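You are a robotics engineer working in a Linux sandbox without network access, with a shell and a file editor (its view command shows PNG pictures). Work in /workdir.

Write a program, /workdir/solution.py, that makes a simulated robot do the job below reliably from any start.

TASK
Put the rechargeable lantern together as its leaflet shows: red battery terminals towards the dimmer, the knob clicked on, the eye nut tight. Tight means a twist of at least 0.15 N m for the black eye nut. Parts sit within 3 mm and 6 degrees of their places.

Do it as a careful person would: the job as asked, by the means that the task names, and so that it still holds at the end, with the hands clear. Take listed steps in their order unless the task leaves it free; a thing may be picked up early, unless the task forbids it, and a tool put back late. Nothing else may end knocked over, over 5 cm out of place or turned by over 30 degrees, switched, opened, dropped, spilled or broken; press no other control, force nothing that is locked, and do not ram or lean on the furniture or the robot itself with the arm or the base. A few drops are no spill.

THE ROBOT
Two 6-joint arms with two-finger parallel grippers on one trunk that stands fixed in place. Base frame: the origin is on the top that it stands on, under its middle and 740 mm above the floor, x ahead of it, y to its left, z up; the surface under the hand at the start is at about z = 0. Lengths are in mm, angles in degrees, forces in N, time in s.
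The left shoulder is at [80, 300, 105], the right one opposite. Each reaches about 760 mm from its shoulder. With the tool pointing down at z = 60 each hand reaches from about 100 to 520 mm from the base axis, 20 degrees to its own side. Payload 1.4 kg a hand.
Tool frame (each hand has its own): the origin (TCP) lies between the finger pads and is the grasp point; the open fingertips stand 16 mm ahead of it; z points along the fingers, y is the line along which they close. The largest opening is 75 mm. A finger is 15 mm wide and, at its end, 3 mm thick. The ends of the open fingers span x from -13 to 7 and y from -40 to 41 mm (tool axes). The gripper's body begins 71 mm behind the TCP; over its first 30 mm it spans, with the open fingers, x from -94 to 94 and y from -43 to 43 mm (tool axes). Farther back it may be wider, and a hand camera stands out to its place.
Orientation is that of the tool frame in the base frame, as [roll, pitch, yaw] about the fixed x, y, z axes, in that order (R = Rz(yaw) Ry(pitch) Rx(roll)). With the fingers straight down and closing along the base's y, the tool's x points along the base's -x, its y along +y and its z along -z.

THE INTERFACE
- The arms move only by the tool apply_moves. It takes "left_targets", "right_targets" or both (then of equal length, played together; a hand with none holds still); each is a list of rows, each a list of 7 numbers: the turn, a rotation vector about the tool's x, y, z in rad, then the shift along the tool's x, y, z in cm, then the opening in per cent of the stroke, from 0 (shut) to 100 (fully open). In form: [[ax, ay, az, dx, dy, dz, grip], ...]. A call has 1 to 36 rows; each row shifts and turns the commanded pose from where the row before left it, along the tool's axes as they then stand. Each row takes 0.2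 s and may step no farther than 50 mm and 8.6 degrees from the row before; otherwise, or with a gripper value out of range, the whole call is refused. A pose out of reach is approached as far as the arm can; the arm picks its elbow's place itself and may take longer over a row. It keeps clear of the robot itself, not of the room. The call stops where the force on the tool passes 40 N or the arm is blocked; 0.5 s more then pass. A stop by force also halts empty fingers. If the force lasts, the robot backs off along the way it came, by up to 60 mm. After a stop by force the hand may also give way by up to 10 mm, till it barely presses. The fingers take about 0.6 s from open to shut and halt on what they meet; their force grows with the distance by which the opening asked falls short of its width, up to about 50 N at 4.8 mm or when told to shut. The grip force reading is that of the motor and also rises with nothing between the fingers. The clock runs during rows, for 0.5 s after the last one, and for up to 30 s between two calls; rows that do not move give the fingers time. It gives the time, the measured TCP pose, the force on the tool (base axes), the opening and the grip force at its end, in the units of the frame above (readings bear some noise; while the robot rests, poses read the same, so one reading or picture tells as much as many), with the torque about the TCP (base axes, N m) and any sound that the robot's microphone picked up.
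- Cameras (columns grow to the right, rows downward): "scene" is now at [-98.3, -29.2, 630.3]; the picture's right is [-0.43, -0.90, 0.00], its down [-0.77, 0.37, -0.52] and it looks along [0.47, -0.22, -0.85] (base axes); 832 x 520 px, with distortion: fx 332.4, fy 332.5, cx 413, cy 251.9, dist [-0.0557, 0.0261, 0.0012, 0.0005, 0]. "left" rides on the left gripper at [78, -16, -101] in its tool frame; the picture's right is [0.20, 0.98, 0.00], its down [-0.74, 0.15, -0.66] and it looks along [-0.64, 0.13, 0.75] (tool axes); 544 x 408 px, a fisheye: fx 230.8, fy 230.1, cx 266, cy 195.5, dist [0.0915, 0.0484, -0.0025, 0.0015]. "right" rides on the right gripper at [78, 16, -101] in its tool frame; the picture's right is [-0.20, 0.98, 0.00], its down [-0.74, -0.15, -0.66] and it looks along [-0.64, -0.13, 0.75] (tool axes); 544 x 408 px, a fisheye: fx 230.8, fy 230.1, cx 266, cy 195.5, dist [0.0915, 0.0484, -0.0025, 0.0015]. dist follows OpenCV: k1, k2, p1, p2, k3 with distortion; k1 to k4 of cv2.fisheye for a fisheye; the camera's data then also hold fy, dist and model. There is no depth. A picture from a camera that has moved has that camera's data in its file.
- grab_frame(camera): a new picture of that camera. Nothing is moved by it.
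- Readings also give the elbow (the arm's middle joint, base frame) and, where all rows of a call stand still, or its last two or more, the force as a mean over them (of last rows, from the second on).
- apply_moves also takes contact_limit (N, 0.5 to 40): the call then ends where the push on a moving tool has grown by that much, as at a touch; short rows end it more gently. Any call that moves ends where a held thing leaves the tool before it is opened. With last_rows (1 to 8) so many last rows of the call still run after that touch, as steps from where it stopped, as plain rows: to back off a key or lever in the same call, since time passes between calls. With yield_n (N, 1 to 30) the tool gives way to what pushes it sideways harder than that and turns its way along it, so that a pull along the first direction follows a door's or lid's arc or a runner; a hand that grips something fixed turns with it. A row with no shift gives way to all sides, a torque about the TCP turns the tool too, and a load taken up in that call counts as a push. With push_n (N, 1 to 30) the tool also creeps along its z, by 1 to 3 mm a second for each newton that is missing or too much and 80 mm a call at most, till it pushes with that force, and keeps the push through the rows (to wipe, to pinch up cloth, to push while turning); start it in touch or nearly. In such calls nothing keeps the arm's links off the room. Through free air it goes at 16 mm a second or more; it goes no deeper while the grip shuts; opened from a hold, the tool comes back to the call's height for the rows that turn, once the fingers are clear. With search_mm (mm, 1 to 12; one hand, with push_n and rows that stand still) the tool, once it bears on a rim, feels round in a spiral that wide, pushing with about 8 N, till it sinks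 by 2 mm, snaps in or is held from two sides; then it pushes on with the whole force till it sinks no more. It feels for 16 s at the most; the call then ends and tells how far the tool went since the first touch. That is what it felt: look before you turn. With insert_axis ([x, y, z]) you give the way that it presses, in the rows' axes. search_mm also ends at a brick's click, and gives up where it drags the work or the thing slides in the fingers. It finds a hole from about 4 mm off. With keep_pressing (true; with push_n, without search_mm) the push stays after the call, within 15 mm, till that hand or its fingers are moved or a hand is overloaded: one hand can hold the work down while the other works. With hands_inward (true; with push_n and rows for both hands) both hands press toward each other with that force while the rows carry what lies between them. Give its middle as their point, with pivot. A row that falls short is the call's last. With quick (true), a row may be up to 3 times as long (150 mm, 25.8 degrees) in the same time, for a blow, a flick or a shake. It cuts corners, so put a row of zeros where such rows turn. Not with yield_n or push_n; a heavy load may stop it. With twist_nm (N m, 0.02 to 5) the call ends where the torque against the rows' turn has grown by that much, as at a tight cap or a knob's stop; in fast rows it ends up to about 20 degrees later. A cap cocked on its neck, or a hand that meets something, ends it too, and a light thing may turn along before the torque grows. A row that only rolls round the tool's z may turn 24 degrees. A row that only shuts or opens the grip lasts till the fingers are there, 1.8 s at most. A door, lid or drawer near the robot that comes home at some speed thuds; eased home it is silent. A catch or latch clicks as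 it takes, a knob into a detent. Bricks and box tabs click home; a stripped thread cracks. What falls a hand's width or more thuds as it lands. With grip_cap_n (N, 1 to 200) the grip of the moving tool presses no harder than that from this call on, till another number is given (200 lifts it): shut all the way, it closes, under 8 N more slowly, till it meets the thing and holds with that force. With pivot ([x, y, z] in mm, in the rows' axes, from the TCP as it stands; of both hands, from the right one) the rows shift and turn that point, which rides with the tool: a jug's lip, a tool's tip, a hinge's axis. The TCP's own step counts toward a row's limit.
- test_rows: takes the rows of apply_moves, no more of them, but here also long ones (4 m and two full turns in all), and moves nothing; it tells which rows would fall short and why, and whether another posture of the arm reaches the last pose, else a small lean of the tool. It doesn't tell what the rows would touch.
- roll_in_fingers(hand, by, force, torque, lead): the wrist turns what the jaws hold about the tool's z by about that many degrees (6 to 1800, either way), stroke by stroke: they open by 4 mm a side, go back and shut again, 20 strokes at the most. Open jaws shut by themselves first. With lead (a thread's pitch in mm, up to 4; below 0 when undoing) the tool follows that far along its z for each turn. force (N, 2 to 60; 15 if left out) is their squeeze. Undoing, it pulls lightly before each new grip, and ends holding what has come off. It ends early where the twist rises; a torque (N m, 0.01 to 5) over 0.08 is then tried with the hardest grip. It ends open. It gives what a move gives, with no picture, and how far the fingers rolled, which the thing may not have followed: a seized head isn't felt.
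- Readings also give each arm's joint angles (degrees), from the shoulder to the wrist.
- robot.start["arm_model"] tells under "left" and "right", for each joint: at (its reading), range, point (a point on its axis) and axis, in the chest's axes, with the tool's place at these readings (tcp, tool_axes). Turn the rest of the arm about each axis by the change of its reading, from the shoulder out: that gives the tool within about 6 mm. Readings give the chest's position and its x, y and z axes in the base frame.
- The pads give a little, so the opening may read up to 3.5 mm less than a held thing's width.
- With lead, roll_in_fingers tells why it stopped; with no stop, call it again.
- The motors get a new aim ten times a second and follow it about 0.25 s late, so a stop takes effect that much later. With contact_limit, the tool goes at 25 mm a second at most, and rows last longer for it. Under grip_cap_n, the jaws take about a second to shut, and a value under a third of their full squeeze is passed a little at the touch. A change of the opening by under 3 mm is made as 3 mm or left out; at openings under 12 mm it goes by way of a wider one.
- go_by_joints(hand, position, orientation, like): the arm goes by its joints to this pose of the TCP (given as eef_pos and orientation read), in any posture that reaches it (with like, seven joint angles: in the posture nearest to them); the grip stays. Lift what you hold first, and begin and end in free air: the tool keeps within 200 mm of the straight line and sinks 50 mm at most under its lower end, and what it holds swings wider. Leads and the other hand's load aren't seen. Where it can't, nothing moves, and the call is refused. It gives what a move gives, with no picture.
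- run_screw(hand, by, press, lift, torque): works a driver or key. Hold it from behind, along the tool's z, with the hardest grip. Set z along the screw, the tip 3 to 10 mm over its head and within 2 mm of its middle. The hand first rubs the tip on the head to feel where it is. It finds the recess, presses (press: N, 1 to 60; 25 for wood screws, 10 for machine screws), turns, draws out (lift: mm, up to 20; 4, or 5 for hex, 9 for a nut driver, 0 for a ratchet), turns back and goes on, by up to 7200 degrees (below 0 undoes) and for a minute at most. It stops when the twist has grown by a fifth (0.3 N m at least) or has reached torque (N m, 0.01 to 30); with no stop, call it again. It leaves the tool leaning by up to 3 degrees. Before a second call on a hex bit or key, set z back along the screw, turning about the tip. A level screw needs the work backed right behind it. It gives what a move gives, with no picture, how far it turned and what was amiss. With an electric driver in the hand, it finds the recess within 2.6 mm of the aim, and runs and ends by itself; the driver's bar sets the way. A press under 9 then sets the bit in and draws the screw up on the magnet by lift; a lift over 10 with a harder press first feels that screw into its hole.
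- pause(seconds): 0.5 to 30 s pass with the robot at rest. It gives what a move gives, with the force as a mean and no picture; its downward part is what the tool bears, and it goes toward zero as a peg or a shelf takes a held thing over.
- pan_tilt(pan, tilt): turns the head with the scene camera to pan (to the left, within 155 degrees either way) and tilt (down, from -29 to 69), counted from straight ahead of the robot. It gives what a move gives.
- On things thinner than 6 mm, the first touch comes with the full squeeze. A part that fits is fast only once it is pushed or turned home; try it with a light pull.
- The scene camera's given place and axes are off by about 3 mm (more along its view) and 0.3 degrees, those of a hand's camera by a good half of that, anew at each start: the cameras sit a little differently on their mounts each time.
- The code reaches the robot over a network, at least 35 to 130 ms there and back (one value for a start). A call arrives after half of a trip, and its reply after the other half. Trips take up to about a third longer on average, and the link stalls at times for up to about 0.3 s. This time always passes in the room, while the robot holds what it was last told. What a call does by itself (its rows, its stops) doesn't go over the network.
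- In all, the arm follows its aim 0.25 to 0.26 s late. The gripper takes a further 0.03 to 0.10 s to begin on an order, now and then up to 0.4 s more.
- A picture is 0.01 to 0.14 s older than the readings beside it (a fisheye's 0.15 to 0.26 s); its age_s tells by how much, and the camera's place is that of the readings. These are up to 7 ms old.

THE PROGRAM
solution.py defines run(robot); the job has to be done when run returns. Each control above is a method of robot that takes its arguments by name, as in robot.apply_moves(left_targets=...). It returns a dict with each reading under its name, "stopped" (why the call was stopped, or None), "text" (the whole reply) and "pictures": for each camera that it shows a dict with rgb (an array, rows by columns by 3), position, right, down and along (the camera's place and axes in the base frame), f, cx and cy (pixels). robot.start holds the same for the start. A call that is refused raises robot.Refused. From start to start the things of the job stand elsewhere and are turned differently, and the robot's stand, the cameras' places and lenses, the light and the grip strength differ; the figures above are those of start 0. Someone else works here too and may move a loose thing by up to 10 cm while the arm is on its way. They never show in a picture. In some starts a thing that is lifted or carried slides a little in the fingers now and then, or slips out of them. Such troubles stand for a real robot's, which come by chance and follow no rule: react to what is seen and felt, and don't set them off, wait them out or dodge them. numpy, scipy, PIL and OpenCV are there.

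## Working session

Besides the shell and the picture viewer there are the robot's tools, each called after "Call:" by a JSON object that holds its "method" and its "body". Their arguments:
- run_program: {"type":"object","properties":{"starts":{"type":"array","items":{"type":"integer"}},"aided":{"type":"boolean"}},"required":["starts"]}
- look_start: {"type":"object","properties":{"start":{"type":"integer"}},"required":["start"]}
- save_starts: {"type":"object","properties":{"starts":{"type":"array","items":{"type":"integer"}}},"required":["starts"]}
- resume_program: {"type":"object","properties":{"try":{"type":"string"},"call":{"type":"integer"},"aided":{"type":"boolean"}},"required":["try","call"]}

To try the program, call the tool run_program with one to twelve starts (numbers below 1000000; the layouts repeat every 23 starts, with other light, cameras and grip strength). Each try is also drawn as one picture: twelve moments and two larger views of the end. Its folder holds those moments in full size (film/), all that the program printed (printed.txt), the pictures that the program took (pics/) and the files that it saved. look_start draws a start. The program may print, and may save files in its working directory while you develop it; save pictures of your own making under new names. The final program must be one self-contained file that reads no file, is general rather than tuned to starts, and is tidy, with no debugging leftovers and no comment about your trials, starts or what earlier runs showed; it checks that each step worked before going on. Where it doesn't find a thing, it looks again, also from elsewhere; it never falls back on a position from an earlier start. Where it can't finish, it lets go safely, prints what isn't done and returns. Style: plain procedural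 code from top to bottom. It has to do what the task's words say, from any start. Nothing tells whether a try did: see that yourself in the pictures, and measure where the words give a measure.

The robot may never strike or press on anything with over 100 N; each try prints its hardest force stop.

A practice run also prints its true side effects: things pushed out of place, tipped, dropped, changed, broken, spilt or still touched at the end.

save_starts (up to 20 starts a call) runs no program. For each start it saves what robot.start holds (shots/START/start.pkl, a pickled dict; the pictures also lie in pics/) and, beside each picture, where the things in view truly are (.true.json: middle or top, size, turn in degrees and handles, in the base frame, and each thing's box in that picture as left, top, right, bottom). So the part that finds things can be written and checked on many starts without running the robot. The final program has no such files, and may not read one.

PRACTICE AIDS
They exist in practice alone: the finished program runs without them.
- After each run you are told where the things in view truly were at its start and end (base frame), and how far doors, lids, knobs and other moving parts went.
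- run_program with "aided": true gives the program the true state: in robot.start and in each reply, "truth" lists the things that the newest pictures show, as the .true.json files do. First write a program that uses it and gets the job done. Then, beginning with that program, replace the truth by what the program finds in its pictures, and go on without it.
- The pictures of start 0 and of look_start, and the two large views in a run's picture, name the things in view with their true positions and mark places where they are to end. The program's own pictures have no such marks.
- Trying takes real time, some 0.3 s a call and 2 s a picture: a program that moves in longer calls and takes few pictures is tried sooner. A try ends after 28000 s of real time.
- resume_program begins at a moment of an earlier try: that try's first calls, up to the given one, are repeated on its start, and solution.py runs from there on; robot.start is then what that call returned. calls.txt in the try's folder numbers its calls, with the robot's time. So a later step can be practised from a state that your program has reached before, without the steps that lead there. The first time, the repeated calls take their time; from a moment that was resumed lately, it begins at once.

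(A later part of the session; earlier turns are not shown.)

```bash
cd /workdir/dev && cat src/50_* src/55_* src/60_*
```

```text
# ---------------------------------------------------------------- the room and how near an arm comes to it

# A solid stands upright: (x, y, heading, half x, half y, rounding, wall thickness, height, rise of its top along y).
ROBOT_SOLIDS = [(0, 0, 0, 0, 0, 58, FULL, 30, 0), (0, 0, 0, 0, 0, 52, FULL, 120, 0), (-85, 0, 90, 24, 110, 0, FULL, 430, 3),
                (60, 300, 0, 37, 101, 0, FULL, 22, 0), (60, -300, 0, 37, 101, 0, FULL, 22, 0),
                (66, 300, 0, 0, 0, 58, FULL, 150, 0), (66, -300, 0, 0, 0, 58, FULL, 150, 0)]
LINK_BALLS = [np.array([(0, 0, z, r) for z, r in ((60, 42), (115, 42), (170, 45), (220, 50), (264, 55))], float),
              np.array([(x, 0, z, r) for x, z, r in ((-45, 45, 50), (-60, 100, 40), (-60, 150, 38), (-60, 200, 38))], float),
              np.array([(0, 0, 0, 42), (0, 0, 74, 38)], float)]
ARM_BALLS = sum(len(balls) for balls in LINK_BALLS)

room = {}  # the table's pose and half sizes, the leaflets' poses, the wall and leaflets as solids, and unknown things


def part_solids(name, pose):
    if pose[Z, Z] > .9:
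        return [(*pose[:2, 3], heading(pose), *bulk[:4], pose[Z, 3] + bulk[4], 0) for bulk in BULK[KIND[name]]]
    corners = moved(pose, SHAPES[KIND[name]][0].reshape(-1, 3))
    centre, size, angle = cv2.minAreaRect(np.float32(corners[:, :2]))
    return [(*centre, angle, size[0] / 2, size[1] / 2, 0, FULL, corners[:, Z].max(), 0)]


def obstacles(*but):
    """The solids of the room and of all the parts that are neither held nor named."""
    standing = parts_on(None) + (parts_on("base") if "base" in parts_on(None) else [])
    parts = [solid for name in standing if name not in but for solid in part_solids(name, located(name))]
    return ROBOT_SOLIDS + room["fixed"] + room["clutter"] + parts


def distance(points, solids):
    """How far each point is from the nearest of the solids."""
    nearest, points = np.full(points.shape[:-1], 1e3, np.float32), np.float32(points)
    low, high = points.reshape(-1, 3).min(0) - 60, points.reshape(-1, 3).max(0) + 60
    for x, y, angle, half_x, half_y, rounding, wall, height, rise in np.array(solids, float).tolist():
        size = np.hypot(half_x, half_y) + rounding
        if x + size < low[X] or x - size > high[X] or y + size < low[Y] or y - size > high[Y]:
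            continue
        cos, sin = float(np.cos(np.radians(angle))), float(np.sin(np.radians(angle)))
        dx, dy = points[..., X] - x, points[..., Y] - y
        along = dy * cos - dx * sin
        a, b = abs(dx * cos + dy * sin) - half_x, abs(along) - half_y
        side = np.sqrt(np.maximum(a, 0) ** 2 + np.maximum(b, 0) ** 2) + np.minimum(np.maximum(a, b), 0) - rounding
        side = np.maximum(side, -side - wall)
        above = (points[..., Z] - height - rise * along) / (1 + rise * rise) ** .5
        outside = np.sqrt(np.maximum(side, 0) ** 2 + np.maximum(above, 0) ** 2)
        nearest = np.minimum(nearest, outside + np.minimum(np.maximum(side, above), 0))
    return nearest


def body_balls(hand, joints, gap, load=np.zeros((0, 4))):
    """The centres and radii of the balls that fill an arm: first its links, then its hand and load."""
    sets = LINK_BALLS + [np.r_[hand_balls(hand, gap), load]]
    centres = [moved(pose, balls[:, :3]) for pose, balls in zip(link_poses(hand, joints), sets)]
    return np.concatenate(centres, -2), np.concatenate(sets)[:, 3]


def load_balls(name, grip):
    """Balls that fill a part held at this pose in the tool's frame."""
    half_x, half_y, rounding = BULK[KIND[name]][0][:3]
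    radius = min(12, max(rounding, min(half_x, half_y)))
    angle = np.radians(np.arange(0, 360, 30 if rounding > 30 else 90) + 45)
    ring = np.c_[np.cos(angle), np.sin(angle)]
    ring = np.sign(ring) * (np.array([half_x, half_y]) - radius * .7) if half_x else ring * (rounding - radius)
    heights = np.arange(radius * .8, max(BULK[KIND[name]][0][4] - radius / 2, radius), 1.5 * radius)
    centres = moved(grip, np.array([(*place, z) for place in ring for z in heights]))
    return np.c_[centres, np.full(len(centres), radius)]


def other_hand(hand):
    return HANDS[1 - HANDS.index(hand)]


def arm_solids(hand):
    """An idle arm as upright solids that the other one must keep out of."""
    centres, radii = body_balls(hand, true_joints(hand), arms[hand]["gap"])
    return [(x, y, 0, 0, 0, r + 15, FULL, z + r, 0) for (x, y, z), r in zip(centres, radii) if r > 14]


def clearance(hand, joints, gap, solids, load=np.zeros((0, 4))):
    """How near these postures come to the solids or to the arm itself, and how low the hand gets."""
    centres, radii = body_balls(hand, joints, gap, load)
    near = (distance(centres[..., 3:, :], solids) - radii[3:]).min(-1)
    bulky = ARM_BALLS + np.flatnonzero(radii[ARM_BALLS:] > 11.5)
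    apart = norm(centres[..., bulky, None, :] - centres[..., None, :8, :], axis=-1) - radii[bulky, None] - radii[:8]
    return np.minimum(near, apart.min((-1, -2))), (centres[..., Z] - radii - 4 * (radii > 14))[..., ARM_BALLS:].min(-1)


def table_margin(points):
    return (room["half"] - abs(moved(inv(room["table"]), points)[..., :2])).min(-1)
# ---------------------------------------------------------------- the head camera's survey

CELL = 5.
CELLS = grid(np.arange(-1100, 1100, CELL), np.arange(-1100, 1100, CELL), [0])
USUAL_LIKENESS = {"base": .8, "battery": .62, "dimmer": .62, "deck": .9, "knob": .8,
                  "reflector": .85, "column": .65, "globe": .8, "hood": .95, "nut": .75}

mistakes = []  # (kind, pose) where a closer look did not find what the head camera saw


def cover(view, corners, grow=0):
    """Marks the part of a picture that these points span as hidden."""
    local = moved(inv(view["pose"]), corners)
    if (local[:, Z] > 20).sum() > 2:
        hull = cv2.convexHull(np.int32(pixels(view, local[local[:, Z] > 20]).clip(-3000, 3000)))
        cv2.fillConvexPoly(view["clear"], hull, 0)
        cv2.polylines(view["clear"], [hull], True, 0, 1 + grow)


def scene_view(picture):
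    """A head camera's picture with its colour classes, and where the robot does not hide the table."""
    view = {**picture, **colour_classes("scene", picture["rgb"]), "camera": "scene", "pose": camera_pose(picture)}
    view["clear"] = np.ones(view["rgb"].shape[:2], np.float32)
    ball = grid(*[[-1, -.4, .4, 1]] * 3)
    ball /= norm(ball, axis=1, keepdims=True)
    for hand in HANDS:
        centres, radii = body_balls(hand, true_joints(hand), arms[hand]["gap"])
        radii = radii + np.where(np.arange(len(radii)) < ARM_BALLS, 2, 10)
        for index, (centre, radius) in enumerate(zip(centres, radii)):
            before = centres[index - 1] if 0 < index < ARM_BALLS else centre if index else shoulder(hand) - [0, 0, 70]
            cover(view, np.r_[centre + radius * ball, before + radius * ball])
        cover(view, grid([20, 100], SIDE[hand] * np.array([-404, -196]), [0, 22]))
    cover(view, np.r_[62 * ball, 52 * ball + [0, 0, 90]])
    cover(view, np.r_[26 * ball + [0, 0, 105], 26 * ball + [-130, 0, 500]])
    return view


def table_map(views):
    """For each cell of the table's plane, the most that it looked like table, or -1 if it did not show."""
    best = np.full(len(CELLS), -1.)
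    for view in views:
        local = moved(inv(view["pose"]), CELLS)
        uv = pixels(view, local)
        shown = (sample(view["clear"], uv) > .9) & (local[:, Z] > 100)
        best = np.maximum(best, np.where(shown, sample(view["table"], uv), -1))
    return best.reshape(-1, int(len(CELLS) ** .5))


def blobs(mask, least):
    count, labels, stats, _ = cv2.connectedComponentsWithStats(np.uint8(mask))
    return [np.argwhere(labels == index) for index in range(1, count) if stats[index, cv2.CC_STAT_AREA] >= least]


def find_leaflets(seen, table):
    """The notches that the leaflets' front edges cut into the bare table."""
    front, board, ends = strips = np.zeros((3, 101, 9), np.float32)
    front[9:-9, :3], board[9:-9, 4:7], ends[:8, 4:6], ends[-8:, 4:6] = 1, -1, 1, 1
    evidence = np.float32(np.where(seen < 0, 0, 2 * seen - 1))
    scores, places, turns = [], [], []
    for degrees in np.arange(-24, 24.1, 1):
        points = moved(table @ turn(Z, degrees), CELLS)
        aligned = sample(evidence, ((points - CELLS[0]) / CELL)[:, 1::-1]).reshape(seen.shape)
        fits = np.array([cv2.filter2D(aligned, -1, strip / abs(strip).sum()).ravel() for strip in strips])
        keep = np.flatnonzero((fits[0] > .3) & (fits[1] > .5) & (fits[2] > .1))
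        keep = keep[table_margin(points[keep]) > 110]
        scores, places, turns = scores + list([2, 2, 1] @ fits[:, keep]), places + list(points[keep]), turns + [degrees] * len(keep)
    leaflets = []
    for index in np.argsort(scores)[::-1]:
        if all(norm(places[index] - pose[:3, 3]) > 480 for pose in leaflets):
            leaflets.append(shift(*places[index]) @ turn(Z, heading(table) + turns[index]) @ shift(y=91))
    return leaflets


def find_room(views):
    """The table, the leaflets that stand along one of its long sides, and the wall behind them."""
    seen = table_map(views)
    patches = blobs(cv2.morphologyEx(np.uint8(seen > .9), cv2.MORPH_OPEN, np.ones((3, 3))), 500)
    if not patches:
        raise Trouble("the table does not show")
    centre, size, angle = cv2.minAreaRect(np.float32(np.concatenate(patches) * CELL + CELLS[0, :2]))
    table = shift(*centre) @ turn(Z, angle + 90 * (size[1] > size[0]))
    if table[X, Y] < 0:
        table = table @ turn(Z, 180)
    half = np.array([max(size), min(size)]) / 2
    room.update(table=table, half=half)
    leaflets = find_leaflets(seen, table)
    fixed = [(*(table @ shift(y=half[Y] + 500))[:2, 3], heading(table), 3000, 500, 0, FULL, 2000, 0)]
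    for pose in leaflets:
        fixed.append((*(pose @ shift(y=-31))[:2, 3], heading(pose), 218, 70, 0, FULL, 142, 2))
        fixed.append((*(pose @ shift(y=70))[:2, 3], heading(pose), 215, 32, 0, FULL, 270, 0))
    room.update(fixed=fixed, leaflets=leaflets, clutter=[])


def seeds(view, name):
    """Places on the table where the picture has a patch of a part's colour."""
    height = min(HEIGHT[name], 50) / 2
    size = max(1.2, min(RADIUS[name], 25) * view["f"] / 1700)
    strength = cv2.GaussianBlur(view[MAIN_COLOUR[name]] * view["clear"], (0, 0), size)
    if RADIUS[name] < 30:
        strength = strength - cv2.GaussianBlur(view[MAIN_COLOUR[name]], (0, 0), 4 * size)
    peaks = np.argwhere((strength > .2) & (strength >= cv2.dilate(strength, np.ones((int(4 * size) | 1,) * 2))))
    directions = rays(view, peaks[:, ::-1].astype(float)) @ view["pose"][:3, :3].T
    places = view["pose"][:3, 3] + directions * (height - view["pose"][Z, 3]) / np.minimum(directions[:, Z:], -.01)
    reach = np.min([norm(places - shoulder(hand), axis=1) for hand in HANDS], 0)
    kept = []
    for index in np.argsort(-strength[tuple(peaks.T)]):
        place = places[index] * [1, 1, 0]
        if reach[index] < 800 and table_margin(place[None])[0] > 0 and distance(place, room["fixed"] + ROBOT_SOLIDS) > 0:
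            if all(norm(place - other) > max(20, .7 * RADIUS[name]) for other in kept):
                kept.append(place)
    return kept[:12]


def roughness(view, pose):
    """How uneven the red of a large disc is: the base has ribs, the deck is smooth."""
    ring = moved(pose @ turn(Z, np.arange(0, 360, 6)), np.array([(r, 0, 20) for r in range(18, 48, 4)]))
    uv = pixels(view, moved(inv(view["pose"]), ring))
    red, clear = sample(view["image"], uv)[..., 0], sample(view["clear"], uv) > .5
    both = clear & np.roll(clear, 2, 0)
    return np.median(abs(red - np.roll(red, 2, 0))[both] / (red[both] + 5)) if both.sum() > 20 else .07


def candidates(view, names):
    """Rows of (likeness, kind, pose) for all that may be one of these parts, standing upright."""
    found = []
    for kind, name in {KIND[name]: name for name in names}.items():
        for place in seeds(view, name):
            turns = {"battery": np.arange(0, 360, 30), "dimmer": np.arange(0, 180, 30)}.get(kind, (0,))
            reach, step = 10 + .6 * max(RADIUS[name], HEIGHT[name] / 4), 2 + RADIUS[name] / 12
            score, pose = match(view, SHAPES[kind], MAIN_COLOUR[name], shift(*place), reach, step, turns)
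            if kind in ("base", "deck"):
                ribbed = ramp(roughness(view, pose), .03, .06)
                score *= .5 + .5 * (ribbed if kind == "base" else 1 - ribbed)
            if score > .2:
                found.append((score, kind, pose))
    return found


def choose_parts(found, names):
    """Gives each of these parts the likeliest candidate that no other part has; returns those left without."""
    sure = [pose[:2, 3] for score, kind, pose in found if score > .6 and kind in ("base", "battery", "deck", "knob")]
    centre = np.median(sure + [located(name)[:2, 3] for name in parts_on(None) if name not in names] or [[300, 0]], 0)
    rated = [(score / USUAL_LIKENESS[kind] * ramp(norm(pose[:2, 3] - centre), 900, 480), kind, pose) for score, kind, pose in found]
    missing = list(names)
    for name in names:
        things.pop(name, None)
    for score, kind, pose in sorted(rated, key=lambda find: -find[0]):
        name = next((name for name in missing if KIND[name] == kind), None)
        if name and score > .62:
            taken = [(located(part), .8 * (RADIUS[part] + RADIUS[name])) for part in parts_on(None)]
            taken += [(place, 25) for wrong, place in mistakes if wrong == kind]
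            if all(norm((pose - place)[:2, 3]) > space for place, space in taken):
                assume_on_table(name, pose, 5, 10 if kind in ("battery", "dimmer") else 1)
                missing.remove(name)
    return missing


def find_clutter(views):
    """Whatever else stands on the table, taken to be about as high as it is long."""
    views = [{**view, "clear": view["clear"].copy()} for view in views]
    for view in views:
        for name in parts_on(None):
            cover(view, moved(located(name), whole_shape(name)[0].reshape(-1, 3)), 10)
    seen = table_map(views)
    room["clutter"] = []
    for cells in blobs((seen >= 0) & (seen < .3) & (table_margin(CELLS) > 15).reshape(seen.shape), 8):
        centre, size, angle = cv2.minAreaRect(np.float32(cells * CELL + CELLS[0, :2]))
        if min(size) > 8:
            room["clutter"].append((*centre, angle, size[0] / 2, size[1] / 2, 4, FULL, np.clip(max(size), 30, 280), 0))
# ---------------------------------------------------------------- planning

YAWS = np.arange(0, 360, 10)
TILTS = np.arange(-60, 41, 5)
PAD = np.array([2., 0, 10])
# The ways to hold each kind: height of the fingertips, shift along y, width, the tool's yaws (None for any), a rating.
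GRIPS = {
    "base": [(118, 0, 5.8, None, 0)],
    "battery": [(17, 0, 22, (90, 270), 0), (17, 10, 22, (90, 270), -4), (17, -10, 22, (90, 270), -4), (21, 0, 50, (0, 180), -2)],
    "dimmer": [(17, 0, 16, (0, 180), 0), (17, 0, 30, (90, 270), 0), (26.5, 0, 13.5, None, -16)],
    "deck": [(25, 0, 27, None, 0)],
    "knob": [(3.5, 0, 16.8, None, 0)],
    "reflector": [(.6, 0, 44, None, 0)],
    "column": [(42, 0, 23.4, None, 0)],
    "globe": [(64, 0, 50, None, 0)],
    "hood": [(17.5, 0, 28, None, 0)],
    "nut": [(2.5, 0, 28, None, 0)]}
# The turns of a part that leave it the same.
SYMMETRY = {kind: YAWS for kind in GRIPS} | {"base": [0], "battery": [0], "dimmer": [0, 180], "deck": [0]}
# How far above its seat a part begins its way down, and where the fingers may let go.
LEAD_IN = {name: ROD_TOP + 5 - seat[Z, 3] for name, seat in SEAT.items()}
LEAD_IN.update({"first battery": 45, "second battery": 45, "dimmer": 45, "knob": 28})
LET_GO = {name: 0 for name in PARTS} | {"reflector": 4}
NUT_STROKE = 120

dice = np.random.default_rng(1)


def grips_of(kind):
    """The tool's poses in a part's frame, by way, tilt and yaw; the width of each way; and a rating."""
    tool = pointing_down(YAWS, TILTS[:, None])
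    drop = -(moved(tool, np.array([(-3, 0, 16), (7.5, 0, 16)]) - PAD)[..., Z]).min(-1)
    poses = np.array([shift(0, along, tips + drop) @ tool @ shift(*-PAD) for tips, along, *_ in GRIPS[kind]])
    allowed = np.array([np.where(np.isin(YAWS, YAWS if yaws is None else yaws), rating, -np.inf) for *_, yaws, rating in GRIPS[kind]])
    return poses, [way[2] for way in GRIPS[kind]], allowed[:, None] - .12 * abs(TILTS + 5)[:, None] - ramp(abs(TILTS), 30, 60)[:, None] * 8


def wide_gap(width):
    return min(75, width + 13)


def rate_path(hand, tools, lifts, gap, solids, own=()):
    """How well the arm can lower the tool straight down to each of these poses; -inf where it cannot."""
    joints = arm_joints(hand, shift(z=np.array(lifts, float)) @ tools[..., None, :, :])
    spare = joint_room(joints - offsets(hand)).min(-1)
    rating = np.full(spare.shape, -np.inf)
    able = (spare > 2) & (abs(np.diff(joints, axis=-2)).max((-1, -2)) < 50) & (joints[..., 2].min(-1) > 28)
    if able.any():
        near, low = (value.min(-1) for value in clearance(hand, joints[able], gap, solids))
        inner = clearance(hand, joints[able], gap, own)[0].min(-1) if own else 9
        value = 1.5 * np.minimum(near, 14) + np.minimum(spare[able], 9) + 2 * np.minimum(inner, 4)
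        rating[able] = np.where((near > 3) & (low > -1.5) & (inner > -.8), value, -np.inf)
    return rating


def rate_on_table(hand, name, pose, tools, width):
    """The rating of picking a part up from a pose, or of setting it down there."""
    solids = obstacles(name, *parts_on(name))
    return rate_path(hand, pose @ tools, (0, 14, 32, 55), wide_gap(width), solids, part_solids(name, pose))


def rate_seating(hand, name, base, tools, width, before):
    """The rating of lowering a part into its seat on a base that has the parts before it."""
    own = [solid for part in before for solid in part_solids(part, base @ SEAT[part])]
    lifts = np.linspace(LET_GO[name], LEAD_IN[name], 2 + int(LEAD_IN[name] / 28))
    solids = obstacles(name, *before, *parts_on("base")) + part_solids("base", base)[-1:]
    rating = rate_path(hand, base @ SEAT[name] @ tools, lifts, width + 5, solids, own)
    if name == "nut":
        for degrees in (NUT_STROKE / 2, -NUT_STROKE / 2):
            rating = np.minimum(rating, rate_path(hand, base @ SEAT[name] @ turn(Z, degrees) @ tools, lifts, width + 9, solids, own))
    return rating


def parts_before(name):
    return list(PARTS)[:list(PARTS).index(name)]


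def table_ratings(hand, name, pose):
    poses, widths, _ = grips_of(KIND[name])
    return np.array([rate_on_table(hand, name, pose, tools, width) for tools, width in zip(poses, widths)])


def seat_ratings(hand, name, base):
    """The rating of each grip for seating a part, in the best of the turns that leave it the same."""
    poses, widths, rating = grips_of(KIND[name])
    seating = np.full(rating.shape, -np.inf)
    for way, width in enumerate(widths):
        allowed = np.isfinite(rating[way])
        seating[way][allowed] = rate_seating(hand, name, base, poses[way][allowed], width, parts_before(name))
    return rating + np.max([np.roll(seating, degrees // 10, -1) for degrees in SYMMETRY[KIND[name]]], 0)


def free_spots(name, centre, margin):
    """Places on the table with room for a part, the roomiest and nearest to centre first."""
    places = grid(np.arange(0, 620, 20.), np.arange(-760, 760, 20.), [5])
    space = distance(places, obstacles(name, *parts_on(name))) - RADIUS[name]
    rating = np.minimum(space, 2.5 * margin) - .25 * centre(places)
    rating[(space < margin) | (table_margin(places) < RADIUS[name] + 40)] = -np.inf
    spots = []
    for index in np.argsort(-rating)[:np.isfinite(rating).sum()]:
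        if len(spots) < 10 and all(norm(places[index, :2] - spot[:2, 3]) > 50 for spot in spots):
            spots.append(shift(*places[index, :2]))
    return spots


def best_grip(ratings):
    index = np.unravel_index(ratings.argmax(), ratings.shape)
    return ratings[index], index


def ways_to(name, picks, spot):
    """For each turn of a part at a spot, the best (rating, hand, grip) that brings it there from its pick."""
    ways = [(-np.inf, None, None)] * len(YAWS)
    for hand, pick in picks.items():
        if np.isfinite(pick).any():
            put = table_ratings(hand, name, spot)
            for step in range(len(YAWS)):
                rating, grip = best_grip(pick + np.roll(put, -step, -1))
                ways[step] = max(ways[step], (rating, hand, grip), key=lambda way: way[0])
    return ways


def pick_ratings(name):
    return {hand: table_ratings(hand, name, located(name)) + grips_of(KIND[name])[2] for hand in HANDS}


def reach_error(hand, places, ideal):
    return abs(norm(places[..., :2] - shoulder(hand)[:2], axis=-1) - ideal)


def plan_part(name, relay_cost):
    """The next move of a part as (hand, grip, goal): into its seat if goal is None, else to a handier spot."""
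    picks, plans = pick_ratings(name), []
    seats = {hand: seat_ratings(hand, name, located("base")) for hand in HANDS}
    for hand in HANDS:
        rating, grip = best_grip(picks[hand] - grips_of(KIND[name])[2].clip(-99) + seats[hand])
        plans.append((rating - 6 * (not arms[hand]["calibrated"]), hand, grip, None))
    last = max(HANDS, key=lambda hand: seats[hand].max())
    if max(plan[0] for plan in plans) < seats[last].max() + 38 - relay_cost:
        here = located(name)[:3, 3]
        for spot in free_spots(name, lambda places: reach_error(last, places, 320) + .25 * norm(places - here, axis=1), 22):
            onward = table_ratings(last, name, spot)
            for step, (rating, hand, grip) in enumerate(ways_to(name, picks, spot)):
                second = (np.roll(onward, -step, -1) + seats[last]).max()
                plans.append((second + min(0, rating - 62) - relay_cost, hand, grip, spot @ turn(Z, YAWS[step])))
            if max(plan[0] for plan in plans) > seats[last].max() + 30 - relay_cost:
                break
    rating, *plan = max(plans, key=lambda plan: plan[0])
    if not np.isfinite(rating):
        raise Trouble(f"no way to bring the {name} to its seat")
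    return plan


def joint_path(knots, step):
    lengths = np.r_[0, np.cumsum(abs(np.diff(knots, axis=0) * [1, 1, .8, .5, .5, .4]).max(1) + 1e-6)]
    along = np.linspace(0, lengths[-1], 2 + int(lengths[-1] / step))
    return np.array([np.interp(along, lengths, column) for column in np.transpose(knots)]).T


def held_pose(hand, name):
    return inv(true_tool(hand)) @ located(name)


def route(hand, goal):
    """The knots of a way in joint space that keeps hand and load high, clear of things and about level."""
    start, gap, held = true_joints(hand), arms[hand]["gap"], parts_on(hand)
    load = load_balls(held[0], held_pose(hand, held[0])) if held else np.zeros((0, 4))
    upright = inv(true_tool(hand))[:3, Z]
    solids = obstacles() + arm_solids(other_hand(hand))
    least = np.minimum(np.minimum(*clearance(hand, np.array([start, goal]), gap, solids, load)) - 1, 8)

    def costs(choices, step):
        paths = [joint_path(np.array([start, *vias, goal]), step) for vias in choices]
        joints = np.concatenate(paths)
        near, low = clearance(hand, joints, gap, solids, load)
        need = np.minimum(8, np.minimum(*[end + .7 * abs(joints - at).max(1) for end, at in zip(least, (start, goal))]))
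        lean = np.degrees(np.arccos((tool_pose(hand, joints)[:, Z, :3] @ upright).clip(-1, 1))) * bool(held)
        cost = 1 + 6 * ramp(near, 45, 0) ** 2 + 1.5 * ramp(low, 110, 20) + (lean / (10 if "base" in held else 25)) ** 2
        cost += 300 * (joint_room(joints - offsets(hand)) < -2)
        cost += 300 * (np.minimum(near, low) < need) * (1 + (need - np.minimum(near, low)) / 20)
        pieces = np.split(cost, np.cumsum([len(path) for path in paths])[:-1])
        return np.array([(piece.mean() * norm(np.diff(path, axis=0), axis=1).sum(), piece.max()) for piece, path in zip(pieces, paths)])

    straight = np.array([.7 * start + .3 * goal, .3 * start + .7 * goal])
    if costs([straight], .7)[0, 1] < (300 if abs(goal - start).max() < 12 else 2.5):
        return np.array([start, goal])
    lifted = [np.array([start, goal]) + [0, -a, -b, c, 0, 0] for a, b, c in grid([0, 12, 30], [0, 15], [0, 20])]
    for step, spread, rounds in ((3, 12, 4), (1.5, 30, 8), (1.5, 60, 12)):
        choices = np.array([straight] + lifted)
        for attempt in range(rounds):
            choices = choices.clip(JOINT_LOW + 2 + offsets(hand), JOINT_HIGH - 2 + offsets(hand)).clip([-180, -90, 28, -90, 0, -180])
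            best = choices[costs(choices, step)[:, 0].argmin()]
            choices = best + dice.normal(size=(16, 2, 6)) * np.linspace(0, spread * (1 - attempt / rounds), 16)[:, None, None]
        if costs([best], .7)[0, 1] < 300:
            return np.array([start, *best, goal])
    raise Trouble(f"no free way for the {hand} hand")


def viewpoints(hand, target, avoid=()):
    """Postures from which the hand's camera looks down on a place, the best first."""
    yaw, tilt, away = grid(np.arange(0, 360, 15), [-55, -40, -25, -12, 0, 12, 25], [80, 120, 170]).T
    joints = arm_joints(hand, shift(*target) @ pointing_down(yaw, tilt) @ shift(-12, 0, -away))
    able = (joint_room(joints - offsets(hand)) > 4) & (joints[:, 2] > 30)
    if not able.any():
        return []
    joints, tilt, away = joints[able], tilt[able], away[able]
    near = np.minimum(*clearance(hand, joints, arms[hand]["gap"], obstacles() + arm_solids(other_hand(hand))))
    rating = np.minimum(near, 50) - .5 * abs(tilt) - .1 * away - .12 * abs(joints - true_joints(hand)).max(1)
    for earlier in avoid:
        rating -= 40 * ramp(norm(joints - earlier, axis=1), 110, 0)
    order = np.argsort(-rating)
    return list(joints[order[near[order] > (16 if arms[hand]["calibrated"] else 32)]])
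```

```bash
cd /workdir/dev && cat src/70_* src/80_* src/85_* src/90_* && cat wrap.py exp.py build.py ed.py lg
```

```text
# ---------------------------------------------------------------- moving the arms

STIFFNESS = np.array([80., 80, 80, 10, 10, 10])  # N m per radian
FRICTION = np.array([.28, .6, .48, .35, .4, .32])  # degrees by which a joint trails its command

link = {}  # the robot, and its last reply


def read_pose(reply, hand):
    pose = shift(*reply[hand + "_eef_pos"])
    pose[:3, :3] = Rotation.from_euler("xyz", reply[hand + "_orientation"], degrees=True).as_matrix()
    return pose


def connect(robot):
    link.update(robot=robot, reply=robot.start)
    for hand in HANDS:
        tool, gap = read_pose(robot.start, hand), robot.start[hand + "_finger_gap"]
        arms[hand] = {"joints": arm_joints(hand, tool), "gap": gap, "command": tool, "opening": min(100, gap / .75),
                      "lead": np.array([-FRICTION, FRICTION]), "errors": np.zeros(18), "calibrated": False,
                      "mount": inv(tool) @ camera_pose(robot.start["pictures"][hand])}
        doubt(hand, ARM_SPREAD)


def call(control, **arguments):
    try:
        reply = link["reply"] = getattr(link["robot"], control)(**arguments)
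    except link["robot"].Refused as refusal:
        raise Trouble(f"the robot refused a move: {refusal}")
    for hand in HANDS:
        note_joints(hand, read_pose(reply, hand))
        arms[hand]["gap"] = reply[hand + "_finger_gap"]
    return reply


def picture(camera):
    return link["robot"].grab_frame(camera=camera)["pictures"][camera]


def commanded(hand):
    return arm_joints(hand, arms[hand]["command"])


def play(hand, joints, **options):
    """Commands these joint angles row by row; returns whether the robot went through them all."""
    arm, poses = arms[hand], [arms[hand]["command"]]
    for before, after in zip([commanded(hand), *joints], joints):
        after = np.clip(after, JOINT_LOW + .2, JOINT_HIGH - .2)
        step = untwist(inv(poses[-1]) @ tool_pose(hand, after))
        pieces = 1 + int(max(norm(step[:3]) / 42, norm(step[3:]) / 7.5))
        poses += list(tool_pose(hand, np.linspace(before, after, pieces + 1)[1:]))
    for first in range(0, len(poses) - 1, 36):
        chunk = np.array(poses[first:first + 37])
        steps = untwist(inv(chunk[:-1]) @ chunk[1:])
        rows = np.c_[np.radians(steps[:, 3:]), steps[:, :3] / 10, np.full(len(steps), arm["opening"])]
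        reply = call("apply_moves", **{hand + "_targets": rows.tolist()}, **options)
        arm["command"] = read_pose(reply, hand) if reply["stopped"] else chunk[-1]
        if reply["stopped"]:
            return False
    return True


def set_gap(hand, gap, **options):
    arms[hand]["opening"] = float(np.clip(gap / .75, 0, 100))
    play(hand, [commanded(hand)] * (7 if options else 2), **options)


def follow(hand, path, free=True):
    """Takes the arm through true joint angles, leading each joint by its friction, which free moves measure."""
    arm, commands = arms[hand], []
    start = at = arm["joints"]
    lead, way = commanded(hand) - at, np.zeros(6)
    for goal in np.array(path) - offsets(hand):
        moving = abs(goal - at) > .025
        way, at = np.where(moving, np.sign(goal - at), way), np.where(moving, goal, at)
        lead = np.where(way == 0, lead, np.where(way > 0, arm["lead"][1], arm["lead"][0]))
        commands.append(at + lead)
    if not play(hand, commands + commands[-1:]):
        raise Trouble(f"the {hand} hand was stopped: {link['reply']['stopped']}")
    if free:
        missed = ((at - arm["joints"]) * abs(way)).clip(-1, 1)
        shared = np.where(abs(at - start) > 3, 1, .35)
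        arm["lead"] += missed * [np.where(way < 0, .9, shared), np.where(way > 0, .9, shared)]
        width = np.clip(arm["lead"][1] - arm["lead"][0], FRICTION, 4 * FRICTION)
        arm["lead"] = arm["lead"].mean(0).clip(-2.5, 2.5) + np.array([-width, width]) / 2


def eased(count):
    share = np.arange(1, count + 1) / count
    return share * share * (3 - 2 * share)


def travel(hand, goal):
    path = joint_path(route(hand, goal), .25)
    follow(hand, path[np.int32(np.round(eased(4 + len(path) // 13) * (len(path) - 1)))])


def line_to(hand, start, goal, step=6):
    """The joint angles along a straight line of the tool."""
    way = untwist(inv(start) @ goal)
    shares = eased(1 + int(1.5 * max(norm(way[:3]), 3 * norm(way[3:])) / step))
    joints = arm_joints(hand, start @ twist(shares[:, None] * way))
    if joint_room(joints - offsets(hand)).min() < -1.5:
        raise Trouble(f"the {hand} hand cannot reach that far")
    return joints


def glide(hand, goal, step=9, free=True):
    follow(hand, line_to(hand, true_tool(hand), goal, step), free)


def settle(hand, goal, within, point=(0, 0, 10)):
    """Brings a point of the tool to within so much of where it has to be."""
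    for _ in range(4):
        error = untwist(inv(goal @ shift(*point)) @ true_tool(hand) @ shift(*point))
        if norm(error[:3]) < within and norm(error[3:]) < .25 + within / 2:
            return
        glide(hand, goal)


def jacobian(hand):
    """How the tool shifts (m) and turns (radians) in base axes for each radian of each joint."""
    tool, nudged = true_tool(hand), tool_pose(hand, true_joints(hand) + 1e-3 * np.eye(6))
    step = untwist(inv(tool) @ nudged) / 1e-3
    return np.r_[tool[:3, :3] @ step[:, :3].T * np.degrees(1) / 1000, tool[:3, :3] @ step[:, 3:].T]


def strain(hand, newtons, twist_nm=0.):
    """How far the joints' commands must run ahead to press straight down and to twist clockwise."""
    return np.degrees(jacobian(hand).T @ [0, 0, -newtons, 0, 0, -twist_nm] / STIFFNESS)


def relax(hand):
    play(hand, np.linspace(commanded(hand), arms[hand]["joints"] + arms[hand]["lead"].mean(0), 4)[1:])
# ---------------------------------------------------------------- looking

def sweep(pans):
    views = []
    for pan in pans:
        call("pan_tilt", pan=pan, tilt=56)
        views.append(scene_view(picture("scene")))
    return views


def hide_leaflets(views):
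    for view in views:
        for pose in room["leaflets"]:
            cover(view, moved(pose, SHAPES["leaflet"][0].reshape(-1, 3)), 3)


def park(hand, swing=-100, lean=-15):
    """Folds an arm up high, swung about that far inward from straight ahead."""
    postures = grid(np.arange(-130, 31, 10.), [-50, -35, -15, 5, 25], [60, 80, 100], [80], [90], [0])
    postures = postures[joint_room(postures) > 4]
    near, low = clearance(hand, postures, 75, obstacles() + arm_solids(other_hand(hand)))
    out = norm(tool_pose(hand, postures)[:, :2, 3] - shoulder(hand)[:2], axis=1)
    rating = 2 * np.minimum(near, 50) + np.minimum(low, 210) - .2 * out - abs(postures[:, :2] - [swing, lean]).sum(1)
    for posture in postures[np.argsort(-rating)[:4]]:
        if abs(posture - true_joints(hand)).max() < 6:
            return
        try:
            return travel(hand, posture)
        except Trouble:
            continue


def survey(names, views=()):
    """Finds parts with the head camera, with the arms held now this way and now that until all have shown."""
    views, found, missing = list(views), [], names
    for view in views:
        found += candidates(view, names)
    for attempt, (swing, lean) in enumerate([(-120, 5), (-10, 25), (-70, -50), (20, -35)]):
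        choose_parts(found, names)
        for hand in HANDS:
            park(hand, swing, lean)
        fresh = sweep((-50, 0, 50) if attempt < 2 else (-85, -30, 25, 80))
        hide_leaflets(fresh)
        views += fresh
        for view in fresh:
            found += candidates(view, names)
        missing = choose_parts(found, names)
        if not missing:
            break
    find_clutter(views)
    return missing


def look(hand, name):
    """Takes a picture and fits the held part, the named one and others near by; returns whether that one showed."""
    view = hand_view(hand, picture(hand))
    shown = sight(view, name) or sight(view, name, far=True)
    for part in sorted(parts_on(None), key=lambda part: -RADIUS[part]):
        if part != name and in_view(view, part):
            sight(view, part)
    for part in parts_on("base"):
        if in_view(view, part) and not carried_with("base"):
            refine(view, part)
    return shown


def examine(hand, name):
    """Looks at a part on the table from above: from several sides if the arm is new or the part's turn is not plain."""
    visited, sightings = [], 0
    needed = 1 if arms[hand]["calibrated"] else 5
    while len(visited) < needed + 3:
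        for posture in viewpoints(hand, middle(name), visited)[:3]:
            try:
                travel(hand, posture)
                break
            except Trouble:
                continue
        visited.append(true_joints(hand))
        sightings += look(hand, name)
        if sightings >= needed and (things[name]["turn known"] or len(SYMMETRY[KIND[name]]) > 2):
            arms[hand]["calibrated"] = True
            return True
    return False
# ---------------------------------------------------------------- picking and placing

GRIP_FORCE = 35
# Heights above its seat at which a part may meet a rim, and whether it then feels by turning, not by shifting.
RIMS = {"battery": [(10, False)], "dimmer": [(10, False)], "deck": [(113, False), (13, True)], "knob": [(9, False)],
        "reflector": [(11, False)], "column": [(99.5, False)], "globe": [(10, False)],
        "hood": [(31.5, False), (5, False)], "nut": [(4.5, False)]}


def pick(hand, name, grip):
    """Picks a part up; returns False, with nothing done, if it is no longer where the grip was planned for."""
    poses, widths, _ = grips_of(KIND[name])
    tool, width, planned = poses[grip], widths[grip[0]], located(name)
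    set_gap(hand, wide_gap(width))
    travel(hand, arm_joints(hand, shift(z=55) @ planned @ tool))
    for lift in (25, 0):
        shown = look(hand, name)
        moved_by = untwist(inv(planned) @ located(name))
        if not shown or norm(moved_by[:3]) > 12 or abs(moved_by[5]) > 12:
            return False
        settle(hand, shift(z=lift) @ located(name) @ tool, 1.5 if lift else .7)
    refine(hand_view(hand, picture(hand)), name, 6)
    set_gap(hand, 0, grip_cap_n=GRIP_FORCE)
    if abs(arms[hand]["gap"] + 1 - width) > 4:
        raise Trouble(f"the fingers did not close on the {name}")
    # The fingers centre what they close on and square it with their faces.
    astray = untwist(shift(*-PAD) @ held_pose(hand, name) @ tool @ shift(*PAD))
    held = shift(*PAD) @ twist(astray * [1, 0, 1, 0, 1, GRIPS[KIND[name]][grip[0]][3] is None]) @ shift(*-PAD) @ inv(tool)
    assume(name, hand, inv(located(hand)) @ true_tool(hand) @ held, [.9, .9, .7, .6, .6, .8])
    glide(hand, shift(z=55) @ true_tool(hand))
    return check_hold(hand, name)


def check_hold(hand, name):
    """Measures how a part lies in the fingers, where it may have slid or turned."""
    view = hand_view(hand, picture(hand))
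    doubt(name, [.2, .2, .3, .3, .3, .3])
    before, pose = covariance.copy(), located(name)
    steady = fit(view, name, inv(view["pose"]) @ pose, 4)
    pad = true_tool(hand) @ shift(*PAD)
    slide = untwist(inv(pose) @ pad @ twist(1e-3 * np.diag([3, .1, 4, .5, 6, .5])) @ inv(pad) @ pose) / 1e-3
    covariance[np.ix_(SLOTS[name], SLOTS[name])] += slide.T @ slide + np.diag([0, 0, 0, 0, 0, 100])
    guesses = [pad @ shift(x, 0, z) @ turn(Y, lean) @ inv(pad) @ pose
               for x, z, lean in grid([0, -4, 4], [0, 5, -3], [0, -8, 8]) if not x * lean]
    if KIND[name] in ("dimmer", "deck"):
        guesses += [pose @ turn(Z, degrees) for degrees in (-18, -9, 9, 18)]
    results = [result for guess in guesses if (result := fit(view, name, inv(view["pose"]) @ guess, 6))]
    slid = max(results, key=merit, default=None)
    if merit(slid) > max(.45, merit(steady) + .15):
        accept(view, slid)
        return True
    covariance[:] = before
    if merit(steady) > .4:
        accept(view, steady)
    return merit(steady) > .4


def shown_share(hand, tool, points):
    """How many of these points the hand's camera would see past the fingers and their load."""
    camera = tool @ inv(true_tool(hand)) @ located(hand) @ arms[hand]["mount"]
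    shapes = [posed(inv(camera) @ tool, hand_shape(arms[hand]["gap"]))]
    shapes += [posed(inv(camera) @ tool @ held_pose(hand, name), PLAIN[KIND[name]]) for name in parts_on(hand)]
    local = moved(inv(camera), points)
    directions = local / norm(local, axis=1, keepdims=True)
    return np.mean((cast(join(*shapes)[0], directions)[0] < 0) & (directions[:, Z] > .6) & (abs(directions[:, Y]) < .7))


def seat_tool(hand, name, degrees):
    base = located("base")
    seat = base @ SEAT[name]
    if name == "knob":
        seat = located("deck") @ inv(SEAT["deck"]) @ SEAT[name]
    if name == "deck":
        seat = seat @ turn(Z, np.degrees(things["dimmer"]["pose"][X, 3] / 38))
    return seat @ turn(Z, degrees) @ inv(held_pose(hand, name))


def approach_seat(hand, name):
    """Carries a part to above its seat, looking at the base on the way; returns the turn that suits the arm best."""
    for _ in range(4):
        base, turns = located("base"), np.array(SYMMETRY[KIND[name]])
        tools = turn(Z, turns) @ inv(held_pose(hand, name))
        ratings = rate_seating(hand, name, base, tools, arms[hand]["gap"], parts_before(name))
        if not np.isfinite(ratings.max()):
            raise Trouble(f"the {name} cannot be seated as it is held")
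        degrees = turns[ratings.argmax()]
        above = shift(z=LEAD_IN[name]) @ seat_tool(hand, name, degrees)
        marks = moved(base, np.r_[moved(turn(Z, np.arange(0, 360, 20)), np.array([[58, 0, 22.]]))[:, 0], grid([0], [0], range(70, 160, 15))])
        steps = shift(*grid([0, -50, 50, -100, 100], [0, -50, 50, -100, 100], [0]).T)
        joints = arm_joints(hand, steps @ above)
        load = load_balls(name, held_pose(hand, name))
        near = clearance(hand, joints, arms[hand]["gap"], obstacles(), load)[0]
        rating = np.array([min(shown_share(hand, step @ above, marks), .6) - norm(step[:3, 3]) / 1000 for step in steps])
        rating[1:] -= 9 * ((joint_room(joints - offsets(hand)) < 2) | (near < min(8, near[0])))[1:]
        travel(hand, joints[rating.argmax()])
        check_hold(hand, name)
        if look(hand, "base") and norm(untwist(inv(base) @ located("base"))) < 10:
            if rating.argmax():
                travel(hand, arm_joints(hand, shift(z=LEAD_IN[name]) @ seat_tool(hand, name, degrees)))
            return degrees
    raise Trouble("the base does not show")


def height_over(hand, tool):
    return true_tool(hand)[Z, 3] - tool[Z, 3]


def sink(hand, tool, height, step=8, slack=2.4):
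    """Lowers the hand to a height over a pose in short steps; returns whether nothing held it up."""
    aim = height_over(hand, tool)
    while aim > height:
        aim = max(height, aim - step)
        glide(hand, shift(z=aim) @ tool, 4, free=False)
        if height_over(hand, tool) > aim + slack:
            return False
    return True


def feel_in(hand, name, tool, rim, turning):
    """Taps round a rim until the part goes past it; returns the pose that it went in on."""
    centre, touches = held_pose(hand, name), []
    for tap in range(40):
        angle, radius = 2.4 * tap, .45 * tap ** .5
        step = turn(Z, (-1) ** tap * ((tap + 1) // 2) * .6) if turning else shift(radius * np.cos(angle), radius * np.sin(angle))
        trial = tool @ centre @ step @ inv(centre)
        if touches:
            glide(hand, shift(z=np.median(touches) + 2) @ trial, free=False)
            glide(hand, shift(z=np.median(touches) - 3) @ trial, 4, free=False)
        if (not touches or height_over(hand, tool) < np.median(touches) - 1) and sink(hand, trial, max(rim - 6, -3), 2.5):
            return trial
        touches.append(height_over(hand, tool))
    raise Trouble(f"the {name} does not go into its seat")


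def seat(hand, name):
    degrees = approach_seat(hand, name)
    rims = RIMS[KIND[name]]
    foot = held_pose(hand, name)[:3, 3]
    settle(hand, shift(z=rims[0][0] + 4) @ seat_tool(hand, name, degrees), 1.5, foot)
    view = hand_view(hand, picture(hand))
    for part in [name, "base"]:
        refine(view, part)
    tool = seat_tool(hand, name, degrees)
    settle(hand, shift(z=rims[0][0] + 3) @ tool, .8, foot)
    for rim, turning in rims:
        for _ in range(12):
            if sink(hand, tool, rim + 3, slack=5):
                break
        tool = feel_in(hand, name, tool, rim, turning)
    sink(hand, tool, LET_GO[name] - 2.5 * (not LET_GO[name]))
    return tool, degrees


def heard(word):
    return word in link["reply"]["text"]


def click_on(hand, tool):
    start = commanded(hand)
    for newtons in (5, 10, 15, 20, 25, 30, 35):
        play(hand, [start + strain(hand, newtons)] * 2)
        print(newtons, height_over(hand, tool), link["reply"]["right_ft_force"])
        if heard("snap"):
            return True
    return False


def release(hand, name, parent, pose, lift):
    relax(hand)
    set_gap(hand, arms[hand]["gap"] + 6.5)
    if parent:
        assume(name, parent, pose, [.6, .6, 1, .5, .5, 2])
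        doubt(parent, [1, 1, 0, 0, 0, 1])
    else:
        assume_on_table(name, pose, 2, 2)
    glide(hand, shift(z=lift) @ true_tool(hand))


def put_down(hand, name, goal):
    tool = goal @ inv(held_pose(hand, name))
    travel(hand, arm_joints(hand, shift(z=55) @ tool))
    check_hold(hand, name)
    tool = goal @ inv(held_pose(hand, name))
    settle(hand, shift(z=6) @ tool, 1.5)
    sink(hand, tool, -2)
    release(hand, name, None, goal, 55)
# ---------------------------------------------------------------- the job

def nearest_hand(name):
    return min(HANDS, key=lambda hand: norm(located(name)[:2, 3] - shoulder(hand)[:2]) - 150 * arms[hand]["calibrated"])


def make_way_for(hand):
    park(other_hand(hand))


def install(name):
    for _ in range(6):
        hand = nearest_hand(name)
        make_way_for(hand)
        if not examine(hand, name):
            raise Trouble(f"the {name} does not show")
        hand, grip, goal = plan_part(name, 10)
        make_way_for(hand)
        if not arms[hand]["calibrated"]:
            examine(hand, name)
            continue
        if not pick(hand, name, grip):
            continue
        if goal is not None:
            put_down(hand, name, goal)
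            continue
        tool, degrees = seat(hand, name)
        if name == "knob":
            click_on(hand, tool)
        if name == "nut":
            return
        release(hand, name, "base", SEAT[name] @ turn(Z, degrees), LEAD_IN[name])
        look(hand, "base")
        refine(hand_view(hand, picture(hand)), name)
        return
    raise Trouble(f"the {name} could not be put in")


def prepare(robot):
    connect(robot)
    views = [scene_view(robot.start["pictures"]["scene"])] + sweep((-50, 0, 50))
    find_room(views)
    hide_leaflets(views)
    missing = survey(list(PARTS), views)
    if missing:
        raise Trouble("not found: " + ", ".join(missing))
    examine(nearest_hand("base"), "base")


def run(robot):
    prepare(robot)
    for name in list(PARTS)[1:]:
        install(name)
# ======== development only
import pickle as _pk, time as _tm, traceback as _tb, copy as _cp, os as _os, glob as _gl
np.set_printoptions(precision=2, suppress=True, linewidth=170)
_G = globals(); _D = {'n': 0, 'depth': 0, 't0': _tm.time()}; _CALLS = []; _SNAPS = []
_LOG = open('log.txt', 'w')
def _say(*a):
    _LOG.write(f"[{_D['n']:4d}] " + ' ' * _D['depth'] + ' '.join(str(x) for x in a) + '\n'); _LOG.flush()
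_STATE = ('arms', 'things', 'room', 'table_shades', 'mistakes', 'covariance')
def _state(): return _cp.deepcopy({k: _G[k] for k in _STATE})
def _restore(s):
    for k in _STATE:
        if isinstance(_G[k], dict): _G[k].clear(); _G[k].update(s[k])
        else: _G[k][:] = s[k]
class _Proxy:
    def __init__(s, r): s._r = r; s.start = r.start; s.Refused = r.Refused
    def __getattr__(s, k):
        def f(**kw):
            pre = _state() if k == 'grab_frame' else None
            r = getattr(s._r, k)(**kw); _D['n'] += 1
            c = {a: b for a, b in r.items() if a != 'pictures'}
            if pre: c['pic'] = {a: b for a, b in r['pictures'][kw['camera']].items() if a != 'rgb'}; c['state'] = pre
            _CALLS.append((_D['n'], k, kw, c))
            if r.get('truth'): _D['truth'] = r['truth']
            for l in r.get('text', '').split('\n'):
                if ':' not in l[:45] or 'sound' in l or 'heard' in l or ('stop' in l and 'so far' not in l) or 'reach' in l:
                    if 'joints allow' in l: continue
                    if k != 'grab_frame' and l.strip(): _say('!!', l[:230])
            return r
        return f
def _short(x):
    if isinstance(x, dict) and 'rgb' in x: return x['camera']
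    if isinstance(x, dict) and 'quality' in x: return f"q{x['quality']:.2f} s{x['surprise']:.0f}"
    if isinstance(x, np.ndarray) and x.shape == (4, 4): return f"<{x[0,3]:.1f},{x[1,3]:.1f},{x[2,3]:.1f},{heading(x):.0f}>"
    if isinstance(x, np.ndarray): return str(x.round().astype(int).tolist()) if x.size < 8 else '..'
    if isinstance(x, (list, tuple)): return '(' + ','.join(_short(y) for y in x[:6]) + ')'
    if isinstance(x, (float, np.floating)): return f'{x:.1f}'
    return str(x)[:60]
def _trace(name, enter=True, after=None):
    f = _G[name]
    def g(*a, **k):
        head = name + _short(a) + (str(k) if k else '')
        if enter: _say(head, f"t={_tm.process_time():.0f}"); _D['depth'] += 1
        try: r = f(*a, **k)
        except Trouble as e: _say('TROUBLE in', name, e); raise
        finally: _D['depth'] -= enter
        extra = after(r, *a, **k) if after else ''
        if extra is not None and (not enter or r is not None or extra): _say(*([] if enter else [head]), '->', _short(r), extra)
        return r
    _G[name] = g
def _sd(n): return np.sqrt(np.diag(covariance)[SLOTS[n]])
def _thing(r, v, n, *a, **k): return f"{_D.pop('fit', '')} {untwist(things[n]['pose'])[:3] if things[n]['on'] else _short(things[n]['pose'])}" + (f" tilt {np.degrees(things[n]['pose'][:2, 2])}" if things[n]['on'] == 'base' else '')
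def _fit(r, v, n, *a):
    if len(_D.get('fit', '')) > 100: return
    _D['fit'] = _D.get('fit', '') + ' ' + _short(r) + (f" d{r['change'][SLOTS[n]]}" if r and things[n]['on'] in HANDS else '')
def _match(r, v, *a):
    if v['camera'] != 'scene': _D['fit'] = f'm{r[0]:.2f}'
def _err(r, h, T, *a, **k): return f'err {(true_tool(h) - T)[:3, 3]} {untwist(inv(T) @ true_tool(h))[3:]}'
for _n in ('survey', 'park', 'pick', 'approach_seat', 'feel_in', 'seat', 'release', 'put_down', 'install', 'look', 'click_on', 'tighten', 'verify', 'move_base', 'recover'):
    if _n in _G: _trace(_n)
_trace('examine', True, lambda r, h, n: f"errors {arms[h]['errors'][:6]} {arms[h]['errors'][12:]}")
_trace('plan_part', True, lambda r, *a: f"tilt {TILTS[r[1][1]]}")
for _n in ('sight', 'refine'): _trace(_n, False, _thing)
def _held(r, h, n, *a):
    _D.pop('fit', None); t = [t for t in _D.get('truth', []) if _KN[KIND[n]] in t['name']]
    t = min(t, key=lambda t: norm(np.array(t['centre']) - located(n)[:3, 3]), default=None)
    return f"{_D.pop('acc', '')} held {untwist(held_pose(h, n))[:3]} mid {moved(located(n), np.array([[0, 0, HEIGHT[n] / 2]]))[0]} yaw {heading(located(n)):.0f} tilt {np.degrees(np.arccos(located(n)[2, 2])):.1f}" + (f" TRUE {t['centre']} {t['yaw']} {t['tilt']}" if t else '')
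_KN = dict(base='base', battery='battery', dimmer='switch', deck='deck', knob='knob', reflector='reflector', column='column', globe='globe', hood='hood', nut='eye nut')
def _acc(r, v, res):
    n = [n for n in things if things[n]['on'] in HANDS]
    _D['acc'] = _short(res) + (f" d{res['change'][SLOTS[n[0]]]}" if n else '')
_trace('accept', False, _acc); _trace('check_hold', False, _held)
_trace('fit', False, _fit); _trace('match', False, _match)
_trace('glide', False, lambda r, h, T, *a, **k: _err(r, h, T) if k.get('free') is False and not a[:1] == () else None)
_trace('settle', False, _err); _trace('sink', False, lambda r, h, T, *a, **k: f'h {height_over(h, T):.1f}')
_trace('travel', False, lambda r, h, q: f'miss {true_joints(h) - q}')
_trace('set_gap', False, lambda r, h, g, **k: f"gap {arms[h]['gap']} force {link['reply'][h + '_grasp_force']}")
_install = install
def install(name, *a):
    _SNAPS.append((_D['n'], name, _state())); _install(name, *a)
    _say('TRUTH', [(t['name'][-9:], t['centre'], t['yaw'], t['tilt'], t['foot_top_z']) for t in _D.get('truth', []) if _KN[KIND[name]] in t['name'] or 'base' in t['name']])
_run = run
def _main(robot): _run(robot)
def run(robot):
    try: _main(_Proxy(robot))
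    except Exception as e: _say(_tb.format_exc()); print('EXC', repr(e))
    _pk.dump(dict(calls=_CALLS, snaps=_SNAPS, end=_state(), start={k: v for k, v in robot.start.items() if k != 'pictures'}), open('dev.pkl', 'wb'))
    print('placed', len(parts_on('base')), 'cpu', round(_tm.process_time()), 'real', round(_tm.time() - _D['t0']))
def _resume(robot, run, n):
    d = _pk.load(open(sorted(_gl.glob(f'/workdir/runs/{run:03d}_*'))[0] + '/dev.pkl' if isinstance(run, int) else f'/workdir/runs/{run}/dev.pkl', 'rb'))
    s = [s[2] for s in d['snaps'] if s[0] == n] or [c[3]['state'] for c in d['calls'] if c[0] == n and 'state' in c[3]]
    _restore(s[0]); link.update(robot=robot, reply=robot.start); _D['n'] = n
def _main(robot):
    _resume(robot, 16, 349)
    for n in parts_on('base'): things[n]['pose'][2, 3] = SEAT[n][2, 3]
    for name in list(PARTS)[7:]: install(name)
import glob,sys
src='\n\n'.join(open(f).read() for f in sorted(glob.glob('/workdir/dev/src/*.py')))
open('/workdir/dev/lan.py','w').write(src)
if len(sys.argv)>1:
    extra=''.join('\n\n'+open('/workdir/dev/'+f).read() for f in sys.argv[1:] if f!='final')
    open('/workdir/solution.py','w').write(src+extra)
def sub(f,a,b):
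    if '/' not in f:
        import glob; g=glob.glob(f'/workdir/dev/src/{f}*'); f=g[0] if g else '/workdir/dev/'+f
    s=open(f).read(); assert s.count(a)==1,(f,a[:60],s.count(a)); open(f,'w').write(s.replace(a,b))
def put(f,name,text):
    """replace a top-level function"""
    import glob,re; f=glob.glob(f'/workdir/dev/src/{f}*')[0]; s=open(f).read()
    m=re.search(r'^def '+name+r'\(.*?(?=^\S|\Z)',s[0:],re.S|re.M)
    i=s.index('def '+name+'('); 
    m=re.compile(r'\n\n\n(?=\S)').search(s,i); j=m.start() if m else len(s.rstrip('\n'))
    if text.strip(): s=s[:i]+text.strip('\n')+s[j:]
    else: s=(s[:i].rstrip('\n')+s[j:])
    open(f,'w').write(s)
#!/bin/bash
# lg run [from to] : log without the routine lines
d=$(ls -d /workdir/runs/$(printf %03d $((10#${1%%_*})))_* | grep "${1#*_}" | head -1); [[ $1 != *_* ]] && d=$(ls -d /workdir/runs/$(printf %03d $((10#$1)))_* | head -1)
awk -v a=${2:-0} -v b=${3:-99999} '{n=substr($0,2,4)+0} n>=a && n<=b' $d/log.txt | grep -v -E "${SKIP:-park\(|^\[ *[0-9]+\] *-> True $|look\(|travel\(.*miss|sight\(.*-> True|set_gap.*force 0|^  File|^ }" | sed 's/-> None//; s/  */ /g; s/ t=[0-9]*$//' | cut -c1-${W:-200}
```

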